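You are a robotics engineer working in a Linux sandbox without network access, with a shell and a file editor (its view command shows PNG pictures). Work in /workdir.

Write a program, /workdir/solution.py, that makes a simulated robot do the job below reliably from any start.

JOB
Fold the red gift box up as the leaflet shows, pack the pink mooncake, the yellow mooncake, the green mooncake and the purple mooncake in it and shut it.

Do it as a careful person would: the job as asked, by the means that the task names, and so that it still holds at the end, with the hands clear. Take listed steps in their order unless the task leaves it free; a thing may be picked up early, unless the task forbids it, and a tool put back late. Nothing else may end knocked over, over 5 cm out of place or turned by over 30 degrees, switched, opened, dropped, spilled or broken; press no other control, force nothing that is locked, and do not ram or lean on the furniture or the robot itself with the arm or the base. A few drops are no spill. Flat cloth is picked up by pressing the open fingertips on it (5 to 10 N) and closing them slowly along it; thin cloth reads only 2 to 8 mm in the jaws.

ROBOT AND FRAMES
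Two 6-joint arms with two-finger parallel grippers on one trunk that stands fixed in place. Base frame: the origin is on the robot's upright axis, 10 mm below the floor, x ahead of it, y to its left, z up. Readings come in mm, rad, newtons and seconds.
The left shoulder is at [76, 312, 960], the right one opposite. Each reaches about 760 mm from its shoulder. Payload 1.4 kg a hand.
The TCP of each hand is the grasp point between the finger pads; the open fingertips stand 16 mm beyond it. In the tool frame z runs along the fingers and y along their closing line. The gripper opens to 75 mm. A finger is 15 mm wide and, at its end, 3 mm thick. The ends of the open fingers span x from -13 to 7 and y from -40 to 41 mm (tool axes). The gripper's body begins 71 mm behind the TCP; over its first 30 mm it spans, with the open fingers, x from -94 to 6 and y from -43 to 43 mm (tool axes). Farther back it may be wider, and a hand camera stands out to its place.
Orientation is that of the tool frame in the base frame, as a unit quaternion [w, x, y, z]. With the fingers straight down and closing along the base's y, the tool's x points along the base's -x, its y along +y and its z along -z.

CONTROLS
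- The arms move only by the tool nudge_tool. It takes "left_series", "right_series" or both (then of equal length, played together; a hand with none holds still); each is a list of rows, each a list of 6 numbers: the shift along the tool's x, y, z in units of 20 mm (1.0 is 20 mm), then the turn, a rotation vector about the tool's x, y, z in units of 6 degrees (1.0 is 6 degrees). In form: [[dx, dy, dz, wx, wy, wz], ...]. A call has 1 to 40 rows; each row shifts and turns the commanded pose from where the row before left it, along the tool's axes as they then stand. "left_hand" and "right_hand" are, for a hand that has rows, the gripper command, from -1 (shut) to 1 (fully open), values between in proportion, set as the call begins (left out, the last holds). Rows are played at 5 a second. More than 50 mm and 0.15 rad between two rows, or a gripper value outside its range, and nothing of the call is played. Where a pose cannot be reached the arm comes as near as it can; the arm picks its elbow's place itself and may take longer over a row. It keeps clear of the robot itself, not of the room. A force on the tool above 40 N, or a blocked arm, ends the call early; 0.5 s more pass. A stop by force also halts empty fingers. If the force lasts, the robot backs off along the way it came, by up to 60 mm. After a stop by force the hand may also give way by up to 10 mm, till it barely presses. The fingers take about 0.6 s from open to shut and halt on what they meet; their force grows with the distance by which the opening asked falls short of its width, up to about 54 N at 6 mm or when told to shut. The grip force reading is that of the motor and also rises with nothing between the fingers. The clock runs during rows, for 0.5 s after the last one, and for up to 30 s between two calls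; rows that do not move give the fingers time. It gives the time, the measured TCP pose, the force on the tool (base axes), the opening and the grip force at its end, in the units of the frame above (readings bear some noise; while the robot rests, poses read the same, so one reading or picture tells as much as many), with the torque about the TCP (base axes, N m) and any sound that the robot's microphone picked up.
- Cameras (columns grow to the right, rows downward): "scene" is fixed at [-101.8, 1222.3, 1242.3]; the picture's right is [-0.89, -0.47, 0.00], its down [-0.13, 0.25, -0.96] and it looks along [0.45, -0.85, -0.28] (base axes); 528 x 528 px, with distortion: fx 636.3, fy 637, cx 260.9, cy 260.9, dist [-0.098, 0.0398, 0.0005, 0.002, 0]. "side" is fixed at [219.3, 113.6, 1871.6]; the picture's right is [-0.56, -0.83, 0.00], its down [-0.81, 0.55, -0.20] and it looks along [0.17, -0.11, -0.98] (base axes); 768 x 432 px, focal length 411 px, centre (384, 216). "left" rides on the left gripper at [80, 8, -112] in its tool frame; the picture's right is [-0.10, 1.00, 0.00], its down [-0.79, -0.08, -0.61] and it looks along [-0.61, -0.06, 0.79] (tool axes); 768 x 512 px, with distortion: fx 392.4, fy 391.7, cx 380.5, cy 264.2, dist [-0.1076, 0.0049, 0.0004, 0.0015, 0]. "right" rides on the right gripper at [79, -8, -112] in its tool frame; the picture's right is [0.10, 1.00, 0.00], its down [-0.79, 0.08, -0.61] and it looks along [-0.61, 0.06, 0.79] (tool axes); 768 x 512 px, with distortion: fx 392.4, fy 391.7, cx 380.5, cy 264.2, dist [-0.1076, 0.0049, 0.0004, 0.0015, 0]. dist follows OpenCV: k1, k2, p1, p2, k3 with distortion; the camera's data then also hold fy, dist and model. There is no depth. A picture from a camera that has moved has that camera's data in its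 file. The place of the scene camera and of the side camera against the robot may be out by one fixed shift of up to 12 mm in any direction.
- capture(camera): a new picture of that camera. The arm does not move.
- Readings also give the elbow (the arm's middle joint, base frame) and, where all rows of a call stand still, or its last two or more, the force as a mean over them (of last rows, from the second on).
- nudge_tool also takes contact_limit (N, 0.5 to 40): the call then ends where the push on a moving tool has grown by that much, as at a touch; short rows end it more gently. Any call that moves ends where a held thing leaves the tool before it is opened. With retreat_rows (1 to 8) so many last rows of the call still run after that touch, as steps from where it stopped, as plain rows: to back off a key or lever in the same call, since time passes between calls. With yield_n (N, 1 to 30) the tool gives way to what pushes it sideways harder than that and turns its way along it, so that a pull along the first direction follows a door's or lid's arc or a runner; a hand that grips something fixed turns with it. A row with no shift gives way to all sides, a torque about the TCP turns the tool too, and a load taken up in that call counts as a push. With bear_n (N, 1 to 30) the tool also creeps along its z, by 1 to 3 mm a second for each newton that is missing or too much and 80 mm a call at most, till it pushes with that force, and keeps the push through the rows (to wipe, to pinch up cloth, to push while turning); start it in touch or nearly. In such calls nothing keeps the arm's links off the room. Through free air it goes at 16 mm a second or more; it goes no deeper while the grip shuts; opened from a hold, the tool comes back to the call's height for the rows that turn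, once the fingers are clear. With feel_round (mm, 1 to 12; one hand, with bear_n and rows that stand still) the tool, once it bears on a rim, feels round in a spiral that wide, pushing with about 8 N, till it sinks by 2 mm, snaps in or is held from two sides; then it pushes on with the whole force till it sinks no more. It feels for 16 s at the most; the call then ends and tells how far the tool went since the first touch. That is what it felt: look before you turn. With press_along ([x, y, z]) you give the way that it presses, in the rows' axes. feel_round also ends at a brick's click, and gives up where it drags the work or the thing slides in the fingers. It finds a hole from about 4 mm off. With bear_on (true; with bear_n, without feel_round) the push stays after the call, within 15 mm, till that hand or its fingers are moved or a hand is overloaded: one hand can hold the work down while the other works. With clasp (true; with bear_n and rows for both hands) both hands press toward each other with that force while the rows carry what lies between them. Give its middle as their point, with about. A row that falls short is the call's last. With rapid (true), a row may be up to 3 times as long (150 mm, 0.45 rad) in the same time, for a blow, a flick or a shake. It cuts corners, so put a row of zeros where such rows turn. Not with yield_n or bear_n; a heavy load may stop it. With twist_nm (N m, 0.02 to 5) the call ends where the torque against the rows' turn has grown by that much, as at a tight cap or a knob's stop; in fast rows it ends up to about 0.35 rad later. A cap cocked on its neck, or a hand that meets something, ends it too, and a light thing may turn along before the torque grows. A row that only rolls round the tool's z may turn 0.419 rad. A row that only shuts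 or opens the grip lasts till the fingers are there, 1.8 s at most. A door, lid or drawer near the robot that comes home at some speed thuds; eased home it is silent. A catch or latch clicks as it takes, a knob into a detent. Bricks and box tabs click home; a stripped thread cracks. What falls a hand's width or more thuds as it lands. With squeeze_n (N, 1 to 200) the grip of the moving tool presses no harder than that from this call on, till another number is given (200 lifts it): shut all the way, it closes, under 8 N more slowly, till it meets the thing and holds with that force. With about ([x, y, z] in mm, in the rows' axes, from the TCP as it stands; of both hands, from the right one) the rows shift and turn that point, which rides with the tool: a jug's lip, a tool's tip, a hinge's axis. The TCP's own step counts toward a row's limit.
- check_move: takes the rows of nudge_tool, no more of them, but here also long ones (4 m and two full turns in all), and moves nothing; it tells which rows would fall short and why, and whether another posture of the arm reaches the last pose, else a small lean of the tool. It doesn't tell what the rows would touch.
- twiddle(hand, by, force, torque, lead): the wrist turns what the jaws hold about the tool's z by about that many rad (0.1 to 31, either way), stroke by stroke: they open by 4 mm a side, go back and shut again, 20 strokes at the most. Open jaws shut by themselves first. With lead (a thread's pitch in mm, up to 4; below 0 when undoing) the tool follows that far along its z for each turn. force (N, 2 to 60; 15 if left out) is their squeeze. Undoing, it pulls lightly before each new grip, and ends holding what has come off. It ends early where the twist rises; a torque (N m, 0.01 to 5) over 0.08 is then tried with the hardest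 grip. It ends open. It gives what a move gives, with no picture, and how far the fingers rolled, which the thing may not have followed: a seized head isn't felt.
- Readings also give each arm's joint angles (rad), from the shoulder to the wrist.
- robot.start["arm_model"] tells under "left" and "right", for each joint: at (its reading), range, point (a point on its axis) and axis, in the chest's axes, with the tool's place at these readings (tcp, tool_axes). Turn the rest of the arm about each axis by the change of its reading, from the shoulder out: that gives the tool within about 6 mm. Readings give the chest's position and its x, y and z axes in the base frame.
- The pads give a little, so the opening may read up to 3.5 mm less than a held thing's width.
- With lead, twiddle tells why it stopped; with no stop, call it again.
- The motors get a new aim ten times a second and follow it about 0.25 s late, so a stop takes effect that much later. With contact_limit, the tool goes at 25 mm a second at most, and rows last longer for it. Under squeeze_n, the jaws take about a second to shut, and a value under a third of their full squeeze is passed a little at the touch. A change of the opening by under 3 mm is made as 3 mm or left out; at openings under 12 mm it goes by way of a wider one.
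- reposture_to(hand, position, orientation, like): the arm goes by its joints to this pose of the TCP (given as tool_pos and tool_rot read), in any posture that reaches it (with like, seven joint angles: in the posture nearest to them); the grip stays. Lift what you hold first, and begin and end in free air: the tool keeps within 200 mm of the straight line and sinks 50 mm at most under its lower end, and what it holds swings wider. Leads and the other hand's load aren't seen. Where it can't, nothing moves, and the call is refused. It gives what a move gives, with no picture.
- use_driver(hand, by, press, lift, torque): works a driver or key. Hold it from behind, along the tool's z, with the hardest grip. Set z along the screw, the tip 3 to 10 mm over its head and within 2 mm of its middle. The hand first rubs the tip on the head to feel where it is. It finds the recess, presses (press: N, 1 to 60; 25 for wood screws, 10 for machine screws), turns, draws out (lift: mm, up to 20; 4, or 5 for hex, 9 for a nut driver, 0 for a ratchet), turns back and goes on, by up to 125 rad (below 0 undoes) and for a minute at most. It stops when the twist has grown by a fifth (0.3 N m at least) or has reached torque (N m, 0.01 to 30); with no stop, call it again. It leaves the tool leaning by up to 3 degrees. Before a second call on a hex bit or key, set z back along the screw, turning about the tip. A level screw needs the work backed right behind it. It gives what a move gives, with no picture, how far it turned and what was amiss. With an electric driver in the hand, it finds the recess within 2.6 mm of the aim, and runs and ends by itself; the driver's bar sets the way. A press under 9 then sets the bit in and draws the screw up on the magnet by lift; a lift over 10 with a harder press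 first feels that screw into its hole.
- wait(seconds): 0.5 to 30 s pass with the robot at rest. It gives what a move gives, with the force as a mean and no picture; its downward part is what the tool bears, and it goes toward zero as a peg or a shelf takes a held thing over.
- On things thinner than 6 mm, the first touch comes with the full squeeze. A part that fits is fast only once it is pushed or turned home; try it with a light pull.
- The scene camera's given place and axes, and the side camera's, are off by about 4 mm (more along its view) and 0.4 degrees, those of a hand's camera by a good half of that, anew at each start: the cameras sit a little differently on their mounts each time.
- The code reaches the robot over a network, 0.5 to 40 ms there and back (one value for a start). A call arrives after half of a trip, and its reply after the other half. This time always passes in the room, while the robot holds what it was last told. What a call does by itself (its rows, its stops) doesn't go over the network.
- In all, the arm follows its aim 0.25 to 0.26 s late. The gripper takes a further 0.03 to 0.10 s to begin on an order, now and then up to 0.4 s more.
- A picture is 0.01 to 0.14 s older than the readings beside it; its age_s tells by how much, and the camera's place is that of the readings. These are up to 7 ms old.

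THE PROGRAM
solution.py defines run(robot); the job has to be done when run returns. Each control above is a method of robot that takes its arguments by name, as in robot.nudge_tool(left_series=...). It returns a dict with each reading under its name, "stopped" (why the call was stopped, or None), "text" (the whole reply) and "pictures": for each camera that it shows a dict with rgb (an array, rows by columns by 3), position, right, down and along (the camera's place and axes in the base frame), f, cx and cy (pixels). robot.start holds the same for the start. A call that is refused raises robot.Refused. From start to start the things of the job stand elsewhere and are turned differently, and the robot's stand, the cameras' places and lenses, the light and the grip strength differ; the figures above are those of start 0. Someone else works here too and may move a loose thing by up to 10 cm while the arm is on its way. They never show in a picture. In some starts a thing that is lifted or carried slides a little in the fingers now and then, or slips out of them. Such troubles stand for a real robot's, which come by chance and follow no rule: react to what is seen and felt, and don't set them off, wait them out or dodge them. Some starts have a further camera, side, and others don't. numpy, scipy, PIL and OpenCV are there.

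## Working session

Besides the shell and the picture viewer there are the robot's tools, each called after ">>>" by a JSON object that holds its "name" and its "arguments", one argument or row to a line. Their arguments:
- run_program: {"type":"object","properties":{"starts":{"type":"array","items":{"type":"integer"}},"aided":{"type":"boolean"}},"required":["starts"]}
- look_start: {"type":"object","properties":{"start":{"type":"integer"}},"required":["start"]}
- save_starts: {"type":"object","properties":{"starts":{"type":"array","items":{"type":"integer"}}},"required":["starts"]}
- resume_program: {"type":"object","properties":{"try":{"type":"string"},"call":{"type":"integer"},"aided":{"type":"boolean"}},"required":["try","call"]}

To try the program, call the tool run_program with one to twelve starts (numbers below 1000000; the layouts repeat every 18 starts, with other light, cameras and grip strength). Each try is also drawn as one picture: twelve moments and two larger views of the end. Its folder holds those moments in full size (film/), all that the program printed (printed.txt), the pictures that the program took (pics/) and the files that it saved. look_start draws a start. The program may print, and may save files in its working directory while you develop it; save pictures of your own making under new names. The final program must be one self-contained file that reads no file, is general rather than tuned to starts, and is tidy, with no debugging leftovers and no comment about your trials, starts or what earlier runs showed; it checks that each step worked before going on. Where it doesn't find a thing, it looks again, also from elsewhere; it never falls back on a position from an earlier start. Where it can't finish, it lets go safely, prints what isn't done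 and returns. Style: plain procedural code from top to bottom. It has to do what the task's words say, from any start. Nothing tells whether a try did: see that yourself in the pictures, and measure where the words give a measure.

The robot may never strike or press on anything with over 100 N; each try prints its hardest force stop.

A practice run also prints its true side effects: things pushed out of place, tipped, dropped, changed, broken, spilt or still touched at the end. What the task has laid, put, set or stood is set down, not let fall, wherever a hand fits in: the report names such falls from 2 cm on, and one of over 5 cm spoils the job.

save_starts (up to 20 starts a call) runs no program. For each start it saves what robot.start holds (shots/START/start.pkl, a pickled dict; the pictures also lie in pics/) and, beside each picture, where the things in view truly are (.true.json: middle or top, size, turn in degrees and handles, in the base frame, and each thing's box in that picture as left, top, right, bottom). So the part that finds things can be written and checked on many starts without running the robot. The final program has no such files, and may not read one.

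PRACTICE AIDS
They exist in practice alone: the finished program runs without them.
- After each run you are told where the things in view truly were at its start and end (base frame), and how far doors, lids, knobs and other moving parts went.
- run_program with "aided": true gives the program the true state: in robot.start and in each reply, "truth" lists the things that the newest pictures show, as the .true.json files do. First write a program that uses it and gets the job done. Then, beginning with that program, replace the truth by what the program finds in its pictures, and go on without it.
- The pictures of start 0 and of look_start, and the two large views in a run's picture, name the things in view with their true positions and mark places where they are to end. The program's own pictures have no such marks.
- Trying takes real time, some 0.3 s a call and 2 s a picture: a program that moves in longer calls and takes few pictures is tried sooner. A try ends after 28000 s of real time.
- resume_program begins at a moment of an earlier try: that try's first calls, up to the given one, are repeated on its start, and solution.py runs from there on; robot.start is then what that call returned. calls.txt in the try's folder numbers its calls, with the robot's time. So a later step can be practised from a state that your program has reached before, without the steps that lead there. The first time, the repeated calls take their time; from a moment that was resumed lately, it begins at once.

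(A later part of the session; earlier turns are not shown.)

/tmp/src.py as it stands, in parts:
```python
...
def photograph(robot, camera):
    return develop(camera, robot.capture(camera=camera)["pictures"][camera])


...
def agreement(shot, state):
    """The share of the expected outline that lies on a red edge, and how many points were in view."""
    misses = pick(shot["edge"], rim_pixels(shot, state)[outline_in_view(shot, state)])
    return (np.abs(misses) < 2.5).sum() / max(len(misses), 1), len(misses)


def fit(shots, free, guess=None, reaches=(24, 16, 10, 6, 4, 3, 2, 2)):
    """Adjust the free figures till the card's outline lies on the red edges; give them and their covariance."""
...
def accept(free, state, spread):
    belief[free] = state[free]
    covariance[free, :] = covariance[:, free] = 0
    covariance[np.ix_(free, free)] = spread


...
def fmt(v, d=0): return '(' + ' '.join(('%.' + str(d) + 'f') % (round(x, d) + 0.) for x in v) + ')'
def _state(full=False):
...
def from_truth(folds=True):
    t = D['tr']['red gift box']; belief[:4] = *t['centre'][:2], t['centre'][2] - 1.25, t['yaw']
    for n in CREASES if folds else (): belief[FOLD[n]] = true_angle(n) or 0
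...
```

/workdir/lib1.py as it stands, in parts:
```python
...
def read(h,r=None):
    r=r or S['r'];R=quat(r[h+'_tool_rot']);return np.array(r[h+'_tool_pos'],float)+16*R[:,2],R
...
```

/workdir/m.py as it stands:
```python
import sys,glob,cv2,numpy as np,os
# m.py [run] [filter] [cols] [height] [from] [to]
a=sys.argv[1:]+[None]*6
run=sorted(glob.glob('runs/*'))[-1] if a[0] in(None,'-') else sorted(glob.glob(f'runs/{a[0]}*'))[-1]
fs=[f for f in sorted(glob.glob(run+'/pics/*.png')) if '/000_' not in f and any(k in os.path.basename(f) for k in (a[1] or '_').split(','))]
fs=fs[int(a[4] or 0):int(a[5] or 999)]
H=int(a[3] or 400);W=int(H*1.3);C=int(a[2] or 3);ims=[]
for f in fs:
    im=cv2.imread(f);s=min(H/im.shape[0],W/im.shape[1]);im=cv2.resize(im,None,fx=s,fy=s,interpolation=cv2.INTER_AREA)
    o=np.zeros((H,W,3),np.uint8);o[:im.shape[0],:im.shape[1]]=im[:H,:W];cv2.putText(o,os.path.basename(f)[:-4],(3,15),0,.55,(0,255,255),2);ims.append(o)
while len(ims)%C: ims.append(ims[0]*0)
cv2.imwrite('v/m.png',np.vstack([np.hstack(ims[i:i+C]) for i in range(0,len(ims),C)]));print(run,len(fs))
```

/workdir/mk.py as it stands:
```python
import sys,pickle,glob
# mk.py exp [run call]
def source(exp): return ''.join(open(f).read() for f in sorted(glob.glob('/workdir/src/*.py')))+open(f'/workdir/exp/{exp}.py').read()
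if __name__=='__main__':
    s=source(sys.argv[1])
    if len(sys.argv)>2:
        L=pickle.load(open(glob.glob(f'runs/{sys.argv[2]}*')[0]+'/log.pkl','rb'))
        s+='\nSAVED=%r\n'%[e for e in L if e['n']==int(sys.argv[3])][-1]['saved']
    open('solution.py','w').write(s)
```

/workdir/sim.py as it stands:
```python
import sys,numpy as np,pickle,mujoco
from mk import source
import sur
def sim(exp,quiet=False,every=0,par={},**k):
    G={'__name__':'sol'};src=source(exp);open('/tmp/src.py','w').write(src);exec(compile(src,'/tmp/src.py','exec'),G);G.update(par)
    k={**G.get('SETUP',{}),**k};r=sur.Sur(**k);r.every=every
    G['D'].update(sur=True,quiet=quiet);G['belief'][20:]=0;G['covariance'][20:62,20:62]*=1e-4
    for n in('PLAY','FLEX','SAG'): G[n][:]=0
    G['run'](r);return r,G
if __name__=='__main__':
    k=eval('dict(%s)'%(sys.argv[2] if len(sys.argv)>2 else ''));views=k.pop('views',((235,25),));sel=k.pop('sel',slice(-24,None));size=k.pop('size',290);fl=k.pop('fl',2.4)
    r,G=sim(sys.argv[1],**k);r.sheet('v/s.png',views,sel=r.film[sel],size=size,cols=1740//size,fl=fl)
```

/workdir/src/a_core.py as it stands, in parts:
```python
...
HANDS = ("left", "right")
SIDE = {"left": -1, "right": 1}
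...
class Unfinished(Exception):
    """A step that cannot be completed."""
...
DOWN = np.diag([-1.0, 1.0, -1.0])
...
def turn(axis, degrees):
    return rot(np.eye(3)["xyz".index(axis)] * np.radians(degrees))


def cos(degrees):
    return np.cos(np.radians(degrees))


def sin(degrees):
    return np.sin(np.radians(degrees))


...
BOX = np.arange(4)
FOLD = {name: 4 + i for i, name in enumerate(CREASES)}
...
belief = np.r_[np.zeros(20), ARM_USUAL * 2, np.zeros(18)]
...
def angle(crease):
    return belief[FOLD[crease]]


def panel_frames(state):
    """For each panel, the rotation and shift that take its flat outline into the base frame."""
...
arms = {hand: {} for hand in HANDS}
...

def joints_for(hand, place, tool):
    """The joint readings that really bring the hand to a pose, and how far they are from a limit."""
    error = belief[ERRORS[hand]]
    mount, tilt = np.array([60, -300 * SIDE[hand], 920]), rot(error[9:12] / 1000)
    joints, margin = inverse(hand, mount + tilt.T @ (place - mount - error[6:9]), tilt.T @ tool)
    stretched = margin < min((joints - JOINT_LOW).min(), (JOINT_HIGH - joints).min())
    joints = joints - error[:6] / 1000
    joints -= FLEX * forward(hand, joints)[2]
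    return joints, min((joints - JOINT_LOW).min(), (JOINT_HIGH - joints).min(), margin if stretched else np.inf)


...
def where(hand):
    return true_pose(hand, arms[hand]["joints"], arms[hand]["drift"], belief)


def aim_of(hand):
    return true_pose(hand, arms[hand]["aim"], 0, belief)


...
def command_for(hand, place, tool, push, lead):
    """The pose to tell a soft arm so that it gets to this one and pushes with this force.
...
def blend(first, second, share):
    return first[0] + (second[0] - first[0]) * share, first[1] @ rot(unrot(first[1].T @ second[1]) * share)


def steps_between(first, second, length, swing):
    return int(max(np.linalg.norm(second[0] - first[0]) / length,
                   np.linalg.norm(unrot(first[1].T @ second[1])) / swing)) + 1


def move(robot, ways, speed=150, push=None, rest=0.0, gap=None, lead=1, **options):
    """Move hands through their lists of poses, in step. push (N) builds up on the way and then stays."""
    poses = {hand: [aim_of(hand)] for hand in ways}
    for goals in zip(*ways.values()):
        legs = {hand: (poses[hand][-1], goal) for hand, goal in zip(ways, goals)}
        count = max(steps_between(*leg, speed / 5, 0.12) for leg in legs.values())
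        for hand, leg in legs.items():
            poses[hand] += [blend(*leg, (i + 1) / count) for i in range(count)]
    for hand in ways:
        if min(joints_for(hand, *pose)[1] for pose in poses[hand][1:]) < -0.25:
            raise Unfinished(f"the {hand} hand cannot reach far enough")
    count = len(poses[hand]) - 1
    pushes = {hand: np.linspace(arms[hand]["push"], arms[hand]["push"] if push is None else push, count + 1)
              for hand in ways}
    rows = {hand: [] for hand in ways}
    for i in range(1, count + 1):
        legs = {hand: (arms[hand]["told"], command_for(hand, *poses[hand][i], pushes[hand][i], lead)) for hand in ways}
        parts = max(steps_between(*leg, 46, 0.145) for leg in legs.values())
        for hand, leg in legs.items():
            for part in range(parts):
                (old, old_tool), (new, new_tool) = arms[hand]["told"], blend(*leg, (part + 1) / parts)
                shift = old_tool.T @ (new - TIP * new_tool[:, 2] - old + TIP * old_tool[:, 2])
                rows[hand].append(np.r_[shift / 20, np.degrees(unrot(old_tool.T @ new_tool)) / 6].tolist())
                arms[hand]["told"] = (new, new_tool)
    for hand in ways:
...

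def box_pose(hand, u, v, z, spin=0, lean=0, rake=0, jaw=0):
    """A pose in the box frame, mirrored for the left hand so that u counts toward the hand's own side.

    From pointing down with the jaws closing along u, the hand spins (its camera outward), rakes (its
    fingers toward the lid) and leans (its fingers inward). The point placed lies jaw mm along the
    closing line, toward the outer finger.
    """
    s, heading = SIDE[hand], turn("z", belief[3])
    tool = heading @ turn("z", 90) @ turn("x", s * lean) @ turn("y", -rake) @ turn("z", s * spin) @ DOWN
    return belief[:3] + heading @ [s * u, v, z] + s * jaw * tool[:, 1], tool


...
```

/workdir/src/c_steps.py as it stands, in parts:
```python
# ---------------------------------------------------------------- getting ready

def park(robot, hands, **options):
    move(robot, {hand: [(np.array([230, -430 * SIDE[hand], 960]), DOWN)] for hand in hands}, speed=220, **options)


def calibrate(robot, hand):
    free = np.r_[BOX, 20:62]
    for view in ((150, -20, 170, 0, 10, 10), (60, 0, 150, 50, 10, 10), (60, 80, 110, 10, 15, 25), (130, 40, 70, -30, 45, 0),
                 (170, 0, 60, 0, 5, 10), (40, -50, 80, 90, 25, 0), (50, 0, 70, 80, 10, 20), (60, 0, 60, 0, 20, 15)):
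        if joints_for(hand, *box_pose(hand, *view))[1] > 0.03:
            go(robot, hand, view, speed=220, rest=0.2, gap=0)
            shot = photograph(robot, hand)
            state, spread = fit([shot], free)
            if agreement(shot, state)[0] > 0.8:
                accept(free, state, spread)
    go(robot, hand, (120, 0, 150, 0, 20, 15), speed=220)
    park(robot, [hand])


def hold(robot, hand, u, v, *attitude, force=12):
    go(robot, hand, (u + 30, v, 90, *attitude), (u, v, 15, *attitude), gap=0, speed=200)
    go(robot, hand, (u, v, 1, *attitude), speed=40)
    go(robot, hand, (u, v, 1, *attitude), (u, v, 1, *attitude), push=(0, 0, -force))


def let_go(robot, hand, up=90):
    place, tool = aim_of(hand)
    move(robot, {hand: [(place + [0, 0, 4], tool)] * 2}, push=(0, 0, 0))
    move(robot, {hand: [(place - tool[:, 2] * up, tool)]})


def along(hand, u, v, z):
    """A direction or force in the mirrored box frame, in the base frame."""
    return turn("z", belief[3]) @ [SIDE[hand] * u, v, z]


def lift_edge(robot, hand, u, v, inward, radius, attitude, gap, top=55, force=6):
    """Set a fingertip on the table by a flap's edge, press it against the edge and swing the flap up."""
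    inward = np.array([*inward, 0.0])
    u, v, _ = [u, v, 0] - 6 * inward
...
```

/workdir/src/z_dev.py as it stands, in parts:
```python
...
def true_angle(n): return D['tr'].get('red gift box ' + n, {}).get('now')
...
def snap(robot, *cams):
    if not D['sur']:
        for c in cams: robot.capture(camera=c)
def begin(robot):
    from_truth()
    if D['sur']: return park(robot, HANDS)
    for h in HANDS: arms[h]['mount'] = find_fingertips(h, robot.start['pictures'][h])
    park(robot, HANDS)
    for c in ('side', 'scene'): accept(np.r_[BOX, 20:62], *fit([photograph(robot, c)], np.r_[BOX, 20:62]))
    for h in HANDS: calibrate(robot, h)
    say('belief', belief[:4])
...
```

>>> {"name": "resume_program", "arguments": {
  "try": "014_start6",
  "call": 39,
  "aided": true
}}

```text
start 6: the program ran to its end; ended at 144 s after 75 calls; force stops 0; side effects: giftbox is still touched; giftbox front is still touched; picture: runs/017_start6/film.png
truly, at the start (base frame, mm): red gift box middle [415.0, -82.0, 733.0], turned -81.0 degrees; pink mooncake middle [655.0, -297.0, 744.0], turned 113.0 degrees; red gift box inside top [419.0, -81.0, 735.0], turned -81.0 degrees; yellow mooncake middle [468.0, -390.0, 744.0], turned 42.0 degrees; green mooncake middle [372.0, 247.0, 744.0], turned 126.0 degrees; purple mooncake middle [613.0, 218.0, 744.0], turned -167.0 degrees; red gift box left inner wall middle [386.0, 97.0, 733.0], turned to 0.0 degrees (shut 90.0, open 0.0); red gift box left front ear middle [306.0, 15.0, 733.0], turned to -0.0 degrees (shut 90.0, open 0.0); red gift box left wall top middle [391.0, 66.0, 733.0], turned to 0.0 degrees (shut 90.0, open 0.0); red gift box left outer wall middle [396.0, 34.0, 733.0], turned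 to 0.0 degrees (shut 90.0, open 0.0); red gift box front wall middle [323.0, -97.0, 733.0], turned to 0.0 degrees (shut 90.0, open 0.0); red gift box right front ear middle [343.0, -209.0, 733.0], turned to -0.0 degrees (shut 90.0, open 0.0); red gift box left back ear middle [487.0, 45.0, 733.0], turned to 0.0 degrees (shut 90.0, open 0.0); red gift box right outer wall middle [434.0, -198.0, 733.0], turned to 0.0 degrees (shut 90.0, open 0.0); red gift box right wall top middle [439.0, -230.0, 733.0], turned to 0.0 degrees (shut 90.0, open 0.0); red gift box right inner wall middle [444.0, -261.0, 733.0], turned to 0.0 degrees (shut 90.0, open 0.0)
truly, at the end (base frame, mm): red gift box middle [433.0, -84.0, 733.0], turned -71.0 degrees; pink mooncake middle [655.0, -297.0, 744.0], turned 113.0 degrees; red gift box inside top [437.0, -82.0, 735.0], turned -71.0 degrees; yellow mooncake middle [468.0, -390.0, 744.0], turned 42.0 degrees; green mooncake middle [372.0, 247.0, 744.0], turned 126.0 degrees; purple mooncake middle [613.0, 218.0, 744.0], turned -167.0 degrees; red gift box front wall middle [345.0, -114.0, 733.0], turned to -0.0 degrees (shut 90.0, open 0.0); red gift box left outer wall middle [395.0, 27.0, 734.0], turned to 0.0 degrees (shut 90.0, open 0.0); red gift box left wall top middle [384.0, 58.0, 734.0], turned to -0.0 degrees (shut 90.0, open 0.0); red gift box left back ear middle [483.0, 53.0, 734.0], turned to 0.0 degrees (shut 90.0, open 0.0); red gift box right front ear middle [383.0, -221.0, 734.0], turned to 0.0 degrees (shut 90.0, open 0.0); red gift box back wall middle [521.0, -53.0, 733.0], turned to 0.0 degrees (shut 90.0, open 0.0); red gift box left inner wall middle [373.0, 88.0, 734.0], turned to -0.0 degrees (shut 90.0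, open 0.0); red gift box left front ear middle [309.0, -7.0, 734.0], turned to 0.0 degrees (shut 90.0, open 0.0); red gift box right outer wall middle [471.0, -195.0, 734.0], turned to 0.0 degrees (shut 90.0, open 0.0); red gift box left lid wing middle [577.0, 70.0, 734.0], turned to 0.0 degrees (shut 90.0, open 0.0)
truly, parts that move: red gift box left inner wall turns from 90 (shut) to 0 (open) degrees: 0 at the start, 0 to 0 on the way, -0 at the end; red gift box left front ear turns from 90 (shut) to 0 (open) degrees: -0 at the start, -0 to -0 on the way, 0 at the end; red gift box left wall top turns from 90 (shut) to 0 (open) degrees: 0 at the start, 0 to 0 on the way, -0 at the end; red gift box left outer wall turns from 90 (shut) to 0 (open) degrees: 0 at the start, 0 to 0 on the way, 0 at the end; red gift box front wall turns from 90 (shut) to 0 (open) degrees: 0 at the start, 0 to 7 on the way, -0 at the end; red gift box right front ear turns from 90 (shut) to 0 (open) degrees: -0 at the start, -0 to -0 on the way, 0 at the end; red gift box left back ear turns from 90 (shut) to 0 (open) degrees: 0 at the start, 0 to 0 on the way, 0 at the end; red gift box right outer wall turns from 90 (shut) to 0 (open) degrees: 0 at the start, 0 to 0 on the way, 0 at the end
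```

```bash
cd /workdir && cat runs/017*/out.txt
```

```text
OFF [ 2.2 -4.3  1.   0.2]
40 hold l(70 20 15)e(3 -2 -1)F(2 -1 1) GM=372,247,744/126 PM=613,218,744/-167 PM=655,-297,744/113 RGB=415,-82,733/-81 YM=468,-390,744/42 
41 hold l(70 20 1)e(-2 1 6)F(2 0 3) RGB=415,-82,734/-81 
42 hold l(70 20 1)e(1 -5 -1)F(2 -1 23) RGB=415,-82,733/-81 
(90, 12, 8, -37.5) 75 0 (0.0 0.0 0.0)F(1 0 8)a0.0 (0.3 0.4 0.2)F(1 -1 2)a0.0 (-1.0 9.5 2.3)F(1 -4 0)a0.1 (-3.4 28.5 16.2)F(0 -1 -2)a1.0 
(90, 12, 8, -37.5) 75 -2 (0.0 0.0 0.0)F(0 -1 9)a-0.0 (0.1 0.1 0.2)F(1 0 5)a-0.0 (-0.4 2.1 0.6)F(0 -3 4)a-0.0 (-4.7 23.1 15.9)F(0 0 -2)a0.7 
(90, 0, 4, -37.5) 75 0 (0.0 0.0 0.0)F(-1 0 8)a-0.0 (-0.1 0.0 0.2)F(-1 -1 3)a-0.0 (-1.0 1.3 0.6)F(0 -4 4)a-0.0 (-1.7 11.7 8.3)F(0 -2 -2)a1.0 
(90, 0, 4, -37.5) 75 -2 (0.0 0.0 0.0)F(0 0 7)a-0.0 (0.1 0.1 0.2)F(0 1 4)a-0.0 (-1.4 6.2 1.0)F(1 -3 1)a-0.0 (-1.9 13.3 5.9)F(0 -4 -2)a4.7 
(90, 12, 16, -37.5) 75 0 (0.0 0.0 0.0)F(1 -3 11)a-0.0 (-0.7 0.2 0.0)F(1 -1 4)a-0.0 (-2.0 10.2 3.7)F(0 -4 1)a0.1 (-9.9 55.8 39.6)F(-1 0 -1)a-0.0 
(90, 12, 16, -37.5) 75 -2 (0.0 0.0 0.0)F(0 -2 10)a-0.0 (-0.2 -0.3 0.1)F(-2 0 5)a0.0 (-1.0 1.2 0.4)F(1 -4 5)a0.0 (-10.5 41.2 29.7)F(1 0 0)a0.0 
(90, 12, 0, 3) 0 0 (0.0 0.0 0.0)F(0 -2 13)a-0.0 (-0.2 0.1 0.2)F(0 -2 4)a-0.0 (-2.1 11.7 1.6)F(1 -4 1)a0.0 (-10.5 63.8 28.2)F(0 1 0)a1.2 
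(90, 12, 0, 3) 0 -2 (0.0 0.0 0.0)F(0 -1 11)a1.2 (0.0 0.1 0.2)F(0 -1 6)a1.2 (-1.7 11.8 1.7)F(0 -3 0)a1.2 (-7.1 56.6 23.6)F(0 0 0)a0.9 
(90, 12, -10, 3) 0 0 (0.0 0.0 0.0)F(-1 0 9)a-0.0 (-0.6 -0.9 0.4)F(0 -1 3)a-0.0 (-1.1 1.8 0.4)F(0 -4 4)a-0.0 (-2.5 12.5 5.8)F(0 -4 -3)a7.0 
(90, 12, -10, 3) 0 -2 (0.0 0.0 0.0)F(-1 0 8)a-0.0 (-0.3 -0.2 0.2)F(-1 0 6)a-0.0 (-1.0 2.1 0.2)F(-1 -3 4)a-0.0 (0.8 11.6 6.4)F(0 -3 -1)a5.8 
(0, 0, 10, 5) 0 0 (0.0 0.0 0.0)F(1 -1 12)a-0.0 (-0.3 0.2 0.2)F(0 -1 5)a-0.0 (-0.7 4.0 0.4)F(-1 -3 2)a0.0 (-5.7 42.2 17.5)F(0 0 0)a-0.0 
(0, 0, 10, 5) 0 -2 (0.0 0.0 0.0)F(0 -1 8)a-0.0 (-0.4 0.2 0.1)F(1 -1 6)a-0.0 (-0.5 2.9 0.9)F(0 -4 4)a-0.0 (-5.7 46.5 22.7)F(-1 0 -1)a-0.0 
END t=144 GM=372,247,744/126 PM=613,218,744/-167 PM=655,-297,744/113 RGB=433,-84,733/-71 YM=468,-390,744/42
```

```bash
cd /workdir && python3 - <<'E'
s=open('src/a_core.py').read()
a=s.index('def move(robot');b=s.index('    rows = {hand: [] for hand in ways}')
s=s[:a]+'''def move(robot, ways, speed=150, rest=0.0, gap=None, lead=1, **options):
    """Move hands, in step, through their lists of a place, the tool's axes and the push (N) to give there."""
    poses = {hand: [(*aim_of(hand), arms[hand]["push"])] for hand in ways}
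    for goals in zip(*ways.values()):
        legs = {hand: (poses[hand][-1], goal) for hand, goal in zip(ways, goals)}
        count = max(max(steps_between(old, new, speed / 5, 0.12), int(np.linalg.norm(new[2] - old[2]) / 10) + 1)
                    for old, new in legs.values())
        for hand, (old, new) in legs.items():
            poses[hand] += [(*blend(old, new, share), old[2] + (new[2] - old[2]) * share)
                            for share in np.linspace(0, 1, count + 1)[1:]]
    for hand in ways:
        if min(joints_for(hand, *pose[:2])[1] for pose in poses[hand][1:]) < -0.25:
            raise Unfinished(f"the {hand} hand cannot reach far enough")
'''+s[b:]
s=s.replace('''    for i in range(1, count + 1):
        legs = {hand: (arms[hand]["told"], command_for(hand, *poses[hand][i], pushes[hand][i], lead)) for hand in ways}''','''    for goals in list(zip(*poses.values()))[1:]:
        legs = {hand: (arms[hand]["told"], command_for(hand, *goal, lead)) for hand, goal in zip(ways, goals)}''')
s=s.replace('def joints_for(hand, place, tool):','def joints_for(hand, place, tool, *_):').replace('joints_for(hand, *pose[:2])','joints_for(hand, *pose)')
a=s.index('def box_pose')
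s=s[:a]+'''def box_pose(hand, place, attitude=(0, 0, 0), push=(0, 0, 0), jaw=0):
    """A goal in the box frame, mirrored for the left hand so that u counts toward the hand's own side.

    The attitude is in degrees: from pointing down with the jaws closing along u, the hand spins (its
    camera outward), leans (its fingers inward) and rakes (its fingers toward the lid). The point
    placed lies jaw mm along the closing line, toward the outer finger.
    """
    (spin, lean, rake), s, heading = attitude, SIDE[hand], turn("z", belief[3])
    tool = heading @ turn("z", 90) @ turn("x", s * lean) @ turn("y", -rake) @ turn("z", s * spin) @ DOWN
    mirrored = heading * [s, 1, 1]
    return belief[:3] + mirrored @ place + s * jaw * tool[:, 1], tool, mirrored @ push


def in_box(hand):
    """Where the fingers' end is, in the same mirrored box frame."""
    return turn("z", -belief[3]) @ (where(hand)[0] - belief[:3]) * [SIDE[hand], 1, 1]


def go(robot, hands, *goals, **options):
    """Move one hand, or both alike, through goals given as for box_pose."""
    hands = [hands] if hands in HANDS else hands
    move(robot, {hand: [box_pose(hand, *goal) for goal in goals] for hand in hands}, **options)


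def shifted(hand, pose, shift=(0, 0, 0), push=(0, 0, 0)):
    """A goal that lies this far from a pose, in the mirrored box frame."""
    mirrored = turn("z", belief[3]) * [SIDE[hand], 1, 1]
    return pose[0] + mirrored @ shift, pose[1], mirrored @ push
'''
open('src/a_core.py','w').write(s)
open('src/c_steps.py','w').write('''

# ---------------------------------------------------------------- getting ready

UP = np.array([0.0, 0.0, 1.0])
FREE = np.zeros(3)


def park(robot, hands, **options):
    move(robot, {hand: [(np.array([230, -430 * SIDE[hand], 960]), DOWN, FREE)] for hand in hands}, speed=220, **options)


def calibrate(robot, hand):
    free = np.r_[BOX, 20:62]
    for view in (((150, -20, 170), (0, 10, 10)), ((60, 0, 150), (50, 10, 10)), ((60, 80, 110), (10, 15, 25)),
                 ((130, 40, 70), (-30, 45, 0)), ((170, 0, 60), (0, 5, 10)), ((40, -50, 80), (90, 25, 0)),
                 ((50, 0, 70), (80, 10, 20)), ((60, 0, 60), (0, 20, 15))):
        if joints_for(hand, *box_pose(hand, *view))[1] > 0.03:
            go(robot, hand, view, speed=220, rest=0.2, gap=0)
            shot = photograph(robot, hand)
            state, spread = fit([shot], free)
            if agreement(shot, state)[0] > 0.8:
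                accept(free, state, spread)
    go(robot, hand, ((120, 0, 150), (0, 20, 15)), speed=220)
    park(robot, [hand])


def hold(robot, hand, u, v, attitude, force=18):
    go(robot, hand, ((u + 30, v, 90), attitude), ((u, v, 15), attitude), gap=0, speed=200)
    go(robot, hand, ((u, v, 1), attitude), ((u, v, 1), attitude, -force * UP), speed=40)


def let_go(robot, hand, back=90):
    place, tool = aim_of(hand)
    move(robot, {hand: [(place + 4 * UP, tool, FREE), (place + 12 * UP, tool, FREE), (place - tool[:, 2] * back, tool, FREE)]})


def lift_edge(robot, hand, spot, inward, radius, attitude, top=60, force=5):
    """Set the fingertips on the table by a flap's edge, press them against the edge and swing the flap up."""
    spot, inward = np.array([*spot, 0.0]), np.array([*inward, 0.0])
    go(robot, hand, (spot + 90 * UP, attitude), (spot + 14 * UP, attitude), gap=0, speed=200, rest=0.4)
    go(robot, hand, (spot - 2 * UP, attitude), speed=30)
    pose = where(hand)
    move(robot, {hand: [shifted(hand, pose, push=force * inward + lift * UP) for lift in (-3, -2, -1, 0, 1, 2, 3)]}, lead=0)
    pose = where(hand)
    move(robot, {hand: [shifted(hand, pose, radius * ((1 - cos(a)) * inward + sin(a) * UP), force * (1 - a / 150) * inward)
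                        for a in (2, 4, top / 3, top * 2 / 3, top)]}, speed=70)


def on_panel(hand, panel, spot, angles, clear=0.0):
    """A spot just outside a panel, and the way that folds it, with creases at these angles (mirrored box frame)."""
    state = belief.copy()
    state[BOX] = 0
    state[[FOLD[name] for name in angles]] = list(angles.values())
    rotation, shift = panel_frames(state)[panel]
    mirror = np.array([SIDE[hand], 1, 1])
    return (rotation @ (mirror * [*spot, -clear]) + shift) * mirror, rotation[:, 2] * mirror


def arc(hand, panel, spot, stiffness, *stages, clear=4):
    """Goals that carry a spot of a panel round its crease; each stage is an angle and the hand's attitude."""
    stages = np.array([(a, *attitude) for a, attitude in stages], float)
    steps = np.vstack([stages[:1]] + [np.linspace(a, b, int(abs(b[0] - a[0]) / 18) + 2)[1:] for a, b in zip(stages, stages[1:])])
    goals = []
    for a, *attitude in steps:
        place, normal = on_panel(hand, panel, spot, {panel: a}, clear)
        goals.append((place, attitude, normal * stiffness * np.clip(a - angle(panel), 0, 10 + 0.42 * a) / 50))
    return goals


def front_wall(robot, hand):
    lift_edge(robot, hand, (40, -130), (0, 1), 58.7, (90, 12, -14))
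    attitude = (90, 10, 18)
    go(robot, hand, ((40, -120, 45), (90, 12, -5)), ((40, -130, 30), attitude), speed=80)
    belief[FOLD["front wall"]] = true_angle("front wall")
    edge = [(on_panel(hand, "front wall", (40, -122.7), {"front wall": a})[0] + [0, -2, -13], attitude, (0, f, 0)) for a, f in ((angle("front wall"), 1), (45, 2), (65, 2.5))]
    go(robot, hand, (edge[0][0] - [0, 10, 0], attitude), *edge, speed=60)
    go(robot, hand, *arc(hand, "front wall", (40, -110), 3, (85, attitude), (145, (90, 10, 5))), speed=70, rest=2)
    go(robot, hand, *arc(hand, "front wall", (40, -110), 0, (130, (90, 10, 5)), (60, attitude)), ((40, -105, 90), attitude), speed=100)
''')
E
sed -i 's/def true_angle(n): return .*/def true_angle(n): return D["tr"].get("red gift box " + n, {}).get("now") or 0/' src/z_dev.py
cat > exp/g1.py <<'E'
def main(robot):
    if not globals().get('SAVED'): begin(robot)
    hold(robot,'left',70,20,(90,40,0))
    front_wall(robot,'right')
    go(robot,'right',((120,0,110),(90,10,10)))
    lift_edge(robot,'right',(108,128),(0,-1),55.5,(90,12,16))
    snap(robot,'right','scene')
    go(robot,'right',((125,110,65),(90,15,16)),((170,110,65),(90,15,16)),speed=60)
    snap(robot,'right','scene')
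E
python3 sim.py g1 "pose=(420,0,-90),sel=slice(-12,None)"
```

```text
1 park l(430 -190 220)e(-1 0 1)F(0 -1 0) r(430 -190 220)e(-1 -1 0)F(0 0 0) RGB=420,0,741/-90 
2 hold l(70 20 15)e(2 -2 -2)F(0 0 0)  
3 hold l(70 20 1)e(2 -1 4)F(4 -1 29) RGB=420,-0,741/-90 Lf+0~B Lf-0~B
4 lift_ed r(40 -130 14)e(2 -1 -1)F(0 -1 0)  Lf+0~B Lf-0~B
5 lift_ed r(40 -130 -2)e(3 -2 4)F(2 1 7)  Lf+0~B Lf-0~B Rf-0~table
6 lift_ed r(43 -132 2)e(-1 8 0)F(0 -4 0) RGB=421,-0,741/-90 Rf-0~table Lf+0~B Lf-0~B Rf-0~FW
7 lift_ed r(42 -95 53)e(-6 23 1)F(0 -1 0) FW=14 RGB=421,-1,741/-90 Lf+0~B Lf-0~B Rf-0~FW
8 front_w r(40 -130 30)e(1 -2 0)F(0 -1 0)  Lf+0~B Lf-0~B
9 front_w r(40 -91 41)e(-1 0 5)F(1 -4 2) FW=62 RGB=422,-1,741/-90 Lf+0~B Lf-0~B Rf+0~table Rf-0~FW
10 front_w r(40 -29 31)e(-4 -9 14)F(4 -7 14) FW=121 RGB=423,-1,741/-89 Lf+0~B Lf-0~B Rf-0~FW Lbody0~right f-3
11 front_w r(40 -105 90)e(-2 1 1)F(0 0 1) FW=68 Lf+0~B Lf-0~B Rf-0~FW Lbody0~right f-3
12 main r(120 0 110)e(0 1 0)F(0 -1 0)  Lf+0~B Lf-0~B
13 lift_ed r(108 128 14)e(1 -2 -3)F(0 -1 0)  Lf+0~B Lf-0~B
14 lift_ed r(108 128 -2)e(1 -1 7)F(1 -3 9)  Lf+0~B Lf-0~B Rf+0~RBE
15 lift_ed r(109 127 5)e(2 -12 0)F(0 1 3)  Lf+0~B Lf-0~B Rf+0~RBE
16 lift_ed r(111 87 53)e(3 -25 -9)F(0 -1 0)  Lf+0~B Lf-0~B Rf+0~RBE
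17 main r(170 110 65)e(1 -1 0)F(1 -1 0) RGB=423,-0,741/-90 Lf+0~B Lf-0~B
END t=37 FW=68 RGB=423,-0,741/-90
```

```bash
cd /workdir && sed -i 's/(40, -1/(60, -1/g; s/(90, 10, 18)/(90, 20, 18)/; s/(90, 10, 5)/(90, 20, 5)/g' src/c_steps.py && sed -i 's/(108,128)/(111,131)/' exp/g1.py && python3 sim.py g1 "pose=(420,0,-90),sel=slice(-12,None)" | tail -12; python3 mk.py g1 014_start6 39
```

```text
7 lift_ed r(61 -95 53)e(-6 23 1)F(0 -1 0) FW=13 RGB=422,-1,741/-89 Lf+0~B Lf-0~B Rf-0~FW
8 front_w r(60 -130 30)e(1 -2 -1)F(0 -1 0)  Lf+0~B Lf-0~B
9 front_w r(60 -91 41)e(-2 -7 3)F(1 -6 4) FW=54 Lf+0~B Lf-0~B Rf+0~table Rf-0~FW
10 front_w r(60 -29 31)e(-3 10 4)F(0 0 5) FW=143 RGB=425,-2,741/-88 Lf+0~B Lf-0~B Rf-0~FW Rf+0~FW
11 front_w r(60 -105 90)e(-2 1 2)F(0 0 1) FW=81 Lf+0~B Lf-0~B Rf-0~FW Rf+0~FW Rf-1~FW
12 main r(120 0 110)e(0 1 0)F(0 -1 0)  Lf+0~B Lf-0~B
13 lift_ed r(111 131 14)e(1 -2 -3)F(0 -1 0)  Lf+0~B Lf-0~B
14 lift_ed r(111 131 -2)e(1 -1 7)F(1 -3 9)  Lf+0~B Lf-0~B Rf+0~RBE
15 lift_ed r(112 130 5)e(2 -12 0)F(0 3 3)  Lf+0~B Lf-0~B Rf+0~RBE
16 lift_ed r(114 91 53)e(3 -25 -10)F(0 -1 0)  Lf+0~B Lf-0~B Rf+0~RBE
17 main r(170 110 65)e(1 -1 0)F(1 -1 0)  Lf+0~B Lf-0~B
END t=37 FW=81 RGB=425,-2,741/-88
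```

>>> {"name": "resume_program", "arguments": {
  "try": "014_start6",
  "call": 39,
  "aided": true
}}

```text
start 6: the program ran to its end; ended at 76 s after 8 calls; force stops 1, the hardest at 61 N; side effects: giftbox is still touched; picture: runs/018_start6/film.png
truly, at the start (base frame, mm): red gift box middle [415.0, -82.0, 733.0], turned -81.0 degrees; pink mooncake middle [655.0, -297.0, 744.0], turned 113.0 degrees; red gift box inside top [419.0, -81.0, 735.0], turned -81.0 degrees; yellow mooncake middle [468.0, -390.0, 744.0], turned 42.0 degrees; green mooncake middle [372.0, 247.0, 744.0], turned 126.0 degrees; purple mooncake middle [613.0, 218.0, 744.0], turned -167.0 degrees; red gift box left inner wall middle [386.0, 97.0, 733.0], turned to 0.0 degrees (shut 90.0, open 0.0); red gift box left front ear middle [306.0, 15.0, 733.0], turned to -0.0 degrees (shut 90.0, open 0.0); red gift box left wall top middle [391.0, 66.0, 733.0], turned to 0.0 degrees (shut 90.0, open 0.0); red gift box left outer wall middle [396.0, 34.0, 733.0], turned to 0.0 degrees (shut 90.0, open 0.0); red gift box front wall middle [323.0, -97.0, 733.0], turned to 0.0 degrees (shut 90.0, open 0.0); red gift box right front ear middle [343.0, -209.0, 733.0], turned to -0.0 degrees (shut 90.0, open 0.0); red gift box left back ear middle [487.0, 45.0, 733.0], turned to 0.0 degrees (shut 90.0, open 0.0); red gift box right outer wall middle [434.0, -198.0, 733.0], turned to 0.0 degrees (shut 90.0, open 0.0); red gift box right wall top middle [439.0, -230.0, 733.0], turned to 0.0 degrees (shut 90.0, open 0.0); red gift box right inner wall middle [444.0, -261.0, 733.0], turned to 0.0 degrees (shut 90.0, open 0.0)
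truly, at the end (base frame, mm): red gift box middle [419.0, -83.0, 733.0], turned -79.0 degrees; pink mooncake middle [655.0, -297.0, 744.0], turned 113.0 degrees; red gift box inside top [423.0, -82.0, 735.0], turned -79.0 degrees; yellow mooncake middle [468.0, -390.0, 744.0], turned 42.0 degrees; green mooncake middle [372.0, 247.0, 744.0], turned 126.0 degrees; purple mooncake middle [613.0, 218.0, 744.0], turned -167.0 degrees; red gift box left outer wall middle [396.0, 32.0, 734.0], turned to 0.0 degrees (shut 90.0, open 0.0); red gift box left wall top middle [390.0, 64.0, 734.0], turned to -0.0 degrees (shut 90.0, open 0.0); red gift box left back ear middle [487.0, 46.0, 734.0], turned to 0.0 degrees (shut 90.0, open 0.0); red gift box right front ear middle [351.0, -212.0, 734.0], turned to -0.0 degrees (shut 90.0, open 0.0); red gift box front wall middle [328.0, -101.0, 734.0], turned to 0.4 degrees (shut 90.0, open 0.0); red gift box left inner wall middle [383.0, 95.0, 734.0], turned to -0.0 degrees (shut 90.0, open 0.0); red gift box back wall middle [510.0, -65.0, 733.0], turned to 0.0 degrees (shut 90.0, open 0.0); red gift box left front ear middle [307.0, 10.0, 734.0], turned to 0.0 degrees (shut 90.0, open 0.0); red gift box right outer wall middle [442.0, -198.0, 733.0], turned to 0.0 degrees (shut 90.0, open 0.0); red gift box left lid wing middle [582.0, 50.0, 734.0], turned to 0.0 degrees (shut 90.0, open 0.0)
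truly, parts that move: red gift box left inner wall turns from 90 (shut) to 0 (open) degrees: 0 at the start, 0 to 0 on the way, -0 at the end; red gift box left front ear turns from 90 (shut) to 0 (open) degrees: -0 at the start, -0 to -0 on the way, 0 at the end; red gift box left wall top turns from 90 (shut) to 0 (open) degrees: 0 at the start, 0 to 0 on the way, -0 at the end; red gift box left outer wall turns from 90 (shut) to 0 (open) degrees: 0 at the start, 0 to 0 on the way, 0 at the end; red gift box front wall turns from 90 (shut) to 0 (open) degrees: 0 at the start, 0 to 0.4 on the way, 0.4 at the end; red gift box right front ear turns from 90 (shut) to 0 (open) degrees: -0 at the start, -0 to -0 on the way, -0 at the end; red gift box left back ear turns from 90 (shut) to 0 (open) degrees: 0 at the start, 0 to 0 on the way, 0 at the end; red gift box right outer wall turns from 90 (shut) to 0 (open) degrees: 0 at the start, 0 to 0 on the way, 0 at the end
```

```bash
cd /workdir && ./o; python3 m.py - _ 2 450
```

```text
== runs/018_start6
40 hold l(70 20 15)e(3 -2 -1)F(2 -1 1) GM=372,247,744/126 PM=613,218,744/-167 PM=655,-297,744/113 RGB=415,-82,733/-81 YM=468,-390,744/42 
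41 hold l(70 20 1)e(1 -5 0)F(5 -1 24)  
42 lift_ed r(60 -130 14)e(2 -3 -4)F(1 0 1)  
43 lift_ed r(60 -130 -2)e(0 -1 5)F(0 1 8)  
44 lift_ed r(60 -131 3)e(-1 10 0)F(0 -3 1)  
45 lift_ed r(59 -92 54)e(-1 30 3)F(-1 -2 0) RGB=419,-83,733/-79 
46 front_w r(60 -130 30)e(6 -13 -4)F(0 1 -1)  
47 front_w r(63 -142 4)e(0 0 0)F(0 -3 8)  
UNFINISHED stopped in row 6 (right hand): the force on the tool passed its limit at 61 N (the readings are from after the stop); the commanded pose is now the measured one
END t=76 GM=372,247,744/126 PM=613,218,744/-167 PM=655,-297,744/113 RGB=419,-83,733/-79 YM=468,-390,744/42Traceback (most recent call last):
  File "/workdir/m.py", line 12, in <module>
    cv2.imwrite('v/m.png',np.vstack([np.hstack(ims[i:i+C]) for i in range(0,len(ims),C)]));print(run,len(fs))
                          ~~~~~~~~~^^^^^^^^^^^^^^^^^^^^^^^^^^^^^^^^^^^^^^^^^^^^^^^^^^^^^^
    return _nx.concatenate(arrs, 0, dtype=dtype, casting=casting)
           ~~~~~~~~~~~~~~~^^^^^^^^^^^^^^^^^^^^^^^^^^^^^^^^^^^^^^^
ValueError: need at least one array to concatenate
```

View /workdir/v/m.png

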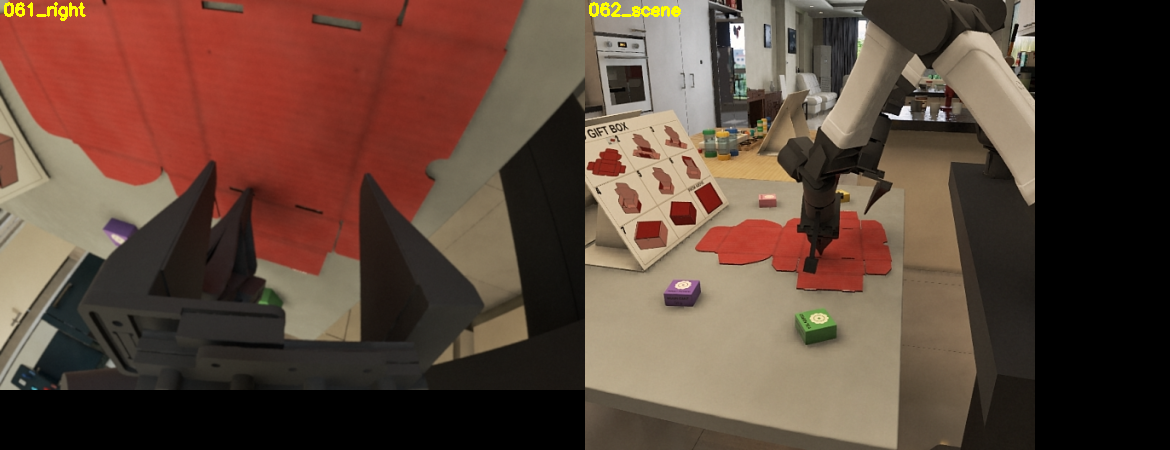

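```bash
cd /workdir && cat > exp/g2.py <<'E'
def trial(robot,hand,u,v,inward,att,gap,jaw,force,name='front wall'):
    global say
    _s=say;say=lambda *a:0;o=[]
    def note():
        p=in_box(hand);o.append(fmt(p-p0,1)+'F'+fmt(turn('z',-belief[3])@arms[hand]['force'],1)+'a%.1f'%true_angle(name))
    from_truth(False);belief[:4]+=OFF
    inward = np.array([*inward, 0.0])
    u, v, _ = [u, v, 0] - 3 * inward
    go(robot, hand, ((u, v-3, 30),att,FREE,jaw), ((u, v, 14),att,FREE,jaw), gap=gap, speed=100, rest=0.4)
    go(robot, hand, ((u, v, -2), att,FREE,jaw), speed=30);p0=in_box(hand)
    P=where(hand)
    move(robot, {hand: [shifted(hand, P, push=force * inward + lift * UP) for lift in (-3, -2, -1, 0, 1, 2, 3)]}, lead=0);note()
    Q=where(hand)
    for z in (2,5,8,11,14,17):
        a=true_angle(name)
        move(robot, {hand: [shifted(hand,Q,z*UP,force*inward)]}, speed=70);note()
        if true_angle(name)<a-1: break
    move(robot, {hand: [shifted(hand,P,8*UP)]}, speed=40)
    say=_s;say(att,gap,force,_state());say('   ',*o)
def main(robot):
    global OFF
    b=belief[:4].copy();from_truth();OFF=b-belief[:4];belief[:4]=b
    hold(robot,'left',70,20,(90,40,0),force=20)
    for att,gap,jaw,force in (((90,12,-12),0,3,5),((90,0,-8),0,3,5),((90,0,3),75,-37.5,5),((90,0,-8),0,3,9),((90,0,3),75,-37.5,9)):
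        trial(robot,'right',40,-122.7,(0,1),att,gap,jaw,force)
E
python3 mk.py g2 014_start6 39
```

```text
(no output)
```

>>> {"name": "resume_program", "arguments": {
  "try": "014_start6",
  "call": 39,
  "aided": true
}}

```text
start 6: the program ran to its end; ended at 99 s after 29 calls; force stops 0; side effects: giftbox is still touched; picture: runs/019_start6/film.png
truly, at the start (base frame, mm): red gift box middle [415.0, -82.0, 733.0], turned -81.0 degrees; pink mooncake middle [655.0, -297.0, 744.0], turned 113.0 degrees; red gift box inside top [419.0, -81.0, 735.0], turned -81.0 degrees; yellow mooncake middle [468.0, -390.0, 744.0], turned 42.0 degrees; green mooncake middle [372.0, 247.0, 744.0], turned 126.0 degrees; purple mooncake middle [613.0, 218.0, 744.0], turned -167.0 degrees; red gift box left inner wall middle [386.0, 97.0, 733.0], turned to 0.0 degrees (shut 90.0, open 0.0); red gift box left front ear middle [306.0, 15.0, 733.0], turned to -0.0 degrees (shut 90.0, open 0.0); red gift box left wall top middle [391.0, 66.0, 733.0], turned to 0.0 degrees (shut 90.0, open 0.0); red gift box left outer wall middle [396.0, 34.0, 733.0], turned to 0.0 degrees (shut 90.0, open 0.0); red gift box front wall middle [323.0, -97.0, 733.0], turned to 0.0 degrees (shut 90.0, open 0.0); red gift box right front ear middle [343.0, -209.0, 733.0], turned to -0.0 degrees (shut 90.0, open 0.0); red gift box left back ear middle [487.0, 45.0, 733.0], turned to 0.0 degrees (shut 90.0, open 0.0); red gift box right outer wall middle [434.0, -198.0, 733.0], turned to 0.0 degrees (shut 90.0, open 0.0); red gift box right wall top middle [439.0, -230.0, 733.0], turned to 0.0 degrees (shut 90.0, open 0.0); red gift box right inner wall middle [444.0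, -261.0, 733.0], turned to 0.0 degrees (shut 90.0, open 0.0)
truly, at the end (base frame, mm): red gift box middle [449.0, -80.0, 733.0], turned -62.0 degrees; pink mooncake middle [655.0, -297.0, 744.0], turned 113.0 degrees; red gift box inside top [452.0, -78.0, 735.0], turned -62.0 degrees; yellow mooncake middle [468.0, -390.0, 744.0], turned 42.0 degrees; green mooncake middle [372.0, 247.0, 744.0], turned 126.0 degrees; purple mooncake middle [613.0, 218.0, 744.0], turned -167.0 degrees; red gift box front wall middle [366.0, -123.0, 734.0], turned to 0.7 degrees (shut 90.0, open 0.0); red gift box left outer wall middle [394.0, 24.0, 734.0], turned to 0.0 degrees (shut 90.0, open 0.0); red gift box left wall top middle [379.0, 53.0, 734.0], turned to -0.0 degrees (shut 90.0, open 0.0); red gift box left back ear middle [478.0, 63.0, 734.0], turned to 0.0 degrees (shut 90.0, open 0.0); red gift box right front ear middle [420.0, -223.0, 734.0], turned to 0.0 degrees (shut 90.0, open 0.0); red gift box left inner wall middle [365.0, 81.0, 734.0], turned to -0.0 degrees (shut 90.0, open 0.0); red gift box back wall middle [531.0, -37.0, 733.0], turned to 0.0 degrees (shut 90.0, open 0.0); red gift box left front ear middle [315.0, -22.0, 734.0], turned to 0.0 degrees (shut 90.0, open 0.0); red gift box right outer wall middle [503.0, -184.0, 734.0], turned to 0.0 degrees (shut 90.0, open 0.0); red gift box right wall top middle [518.0, -213.0, 734.0], turned to -0.0 degrees (shut 90.0, open 0.0)
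truly, parts that move: red gift box left inner wall turns from 90 (shut) to 0 (open) degrees: 0 at the start, 0 to 0 on the way, -0 at the end; red gift box left front ear turns from 90 (shut) to 0 (open) degrees: -0 at the start, -0 to -0 on the way, 0 at the end; red gift box left wall top turns from 90 (shut) to 0 (open) degrees: 0 at the start, 0 to 0 on the way, -0 at the end; red gift box left outer wall turns from 90 (shut) to 0 (open) degrees: 0 at the start, 0 to 0 on the way, 0 at the end; red gift box front wall turns from 90 (shut) to 0 (open) degrees: 0 at the start, 0 to 7.7 on the way, 0.7 at the end; red gift box right front ear turns from 90 (shut) to 0 (open) degrees: -0 at the start, -0 to -0 on the way, 0 at the end; red gift box left back ear turns from 90 (shut) to 0 (open) degrees: 0 at the start, 0 to 0 on the way, 0 at the end; red gift box right outer wall turns from 90 (shut) to 0 (open) degrees: 0 at the start, 0 to 0 on the way, 0 at the end
```

```bash
cd /workdir && cat runs/019*/out.txt
```

```text
40 hold l(70 20 15)e(3 -2 -1)F(2 -1 1) GM=372,247,744/126 PM=613,218,744/-167 PM=655,-297,744/113 RGB=415,-82,733/-81 YM=468,-390,744/42 
41 hold l(70 20 1)e(3 -7 -1)F(2 0 23)  
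(90, 12, -12) 0 5 
    (-0.7 7.1 0.6)F(0.8 -4.3 0.7)a0.0 (3.8 11.7 -0.1)F(1.5 -4.9 -2.1)a0.8 (4.5 15.0 3.0)F(2.2 -4.3 -3.0)a4.1 (5.0 15.2 6.0)F(1.4 -4.8 -3.2)a6.8 (-5.4 44.8 17.2)F(-1.1 0.2 -1.0)a0.4
(90, 0, -8) 0 5 
    (-0.2 7.9 0.2)F(-0.1 -2.8 0.2)a0.4 (3.2 10.9 0.8)F(1.9 -4.0 -1.4)a2.3 (3.7 13.6 3.3)F(0.6 -4.9 -2.8)a5.2 (4.1 14.1 6.3)F(2.1 -4.6 -3.4)a7.7 (-0.1 28.5 13.2)F(0.7 -0.6 -2.6)a0.0
(90, 0, 3) 75 5 
    (-1.7 7.8 1.3)F(0.8 -4.5 -2.1)a0.1 (1.7 10.3 2.0)F(0.9 -3.7 -2.2)a1.7 (2.2 13.0 5.3)F(1.2 -3.6 -2.9)a4.7 (-3.2 31.6 16.6)F(0.1 0.5 -0.3)a0.5
```

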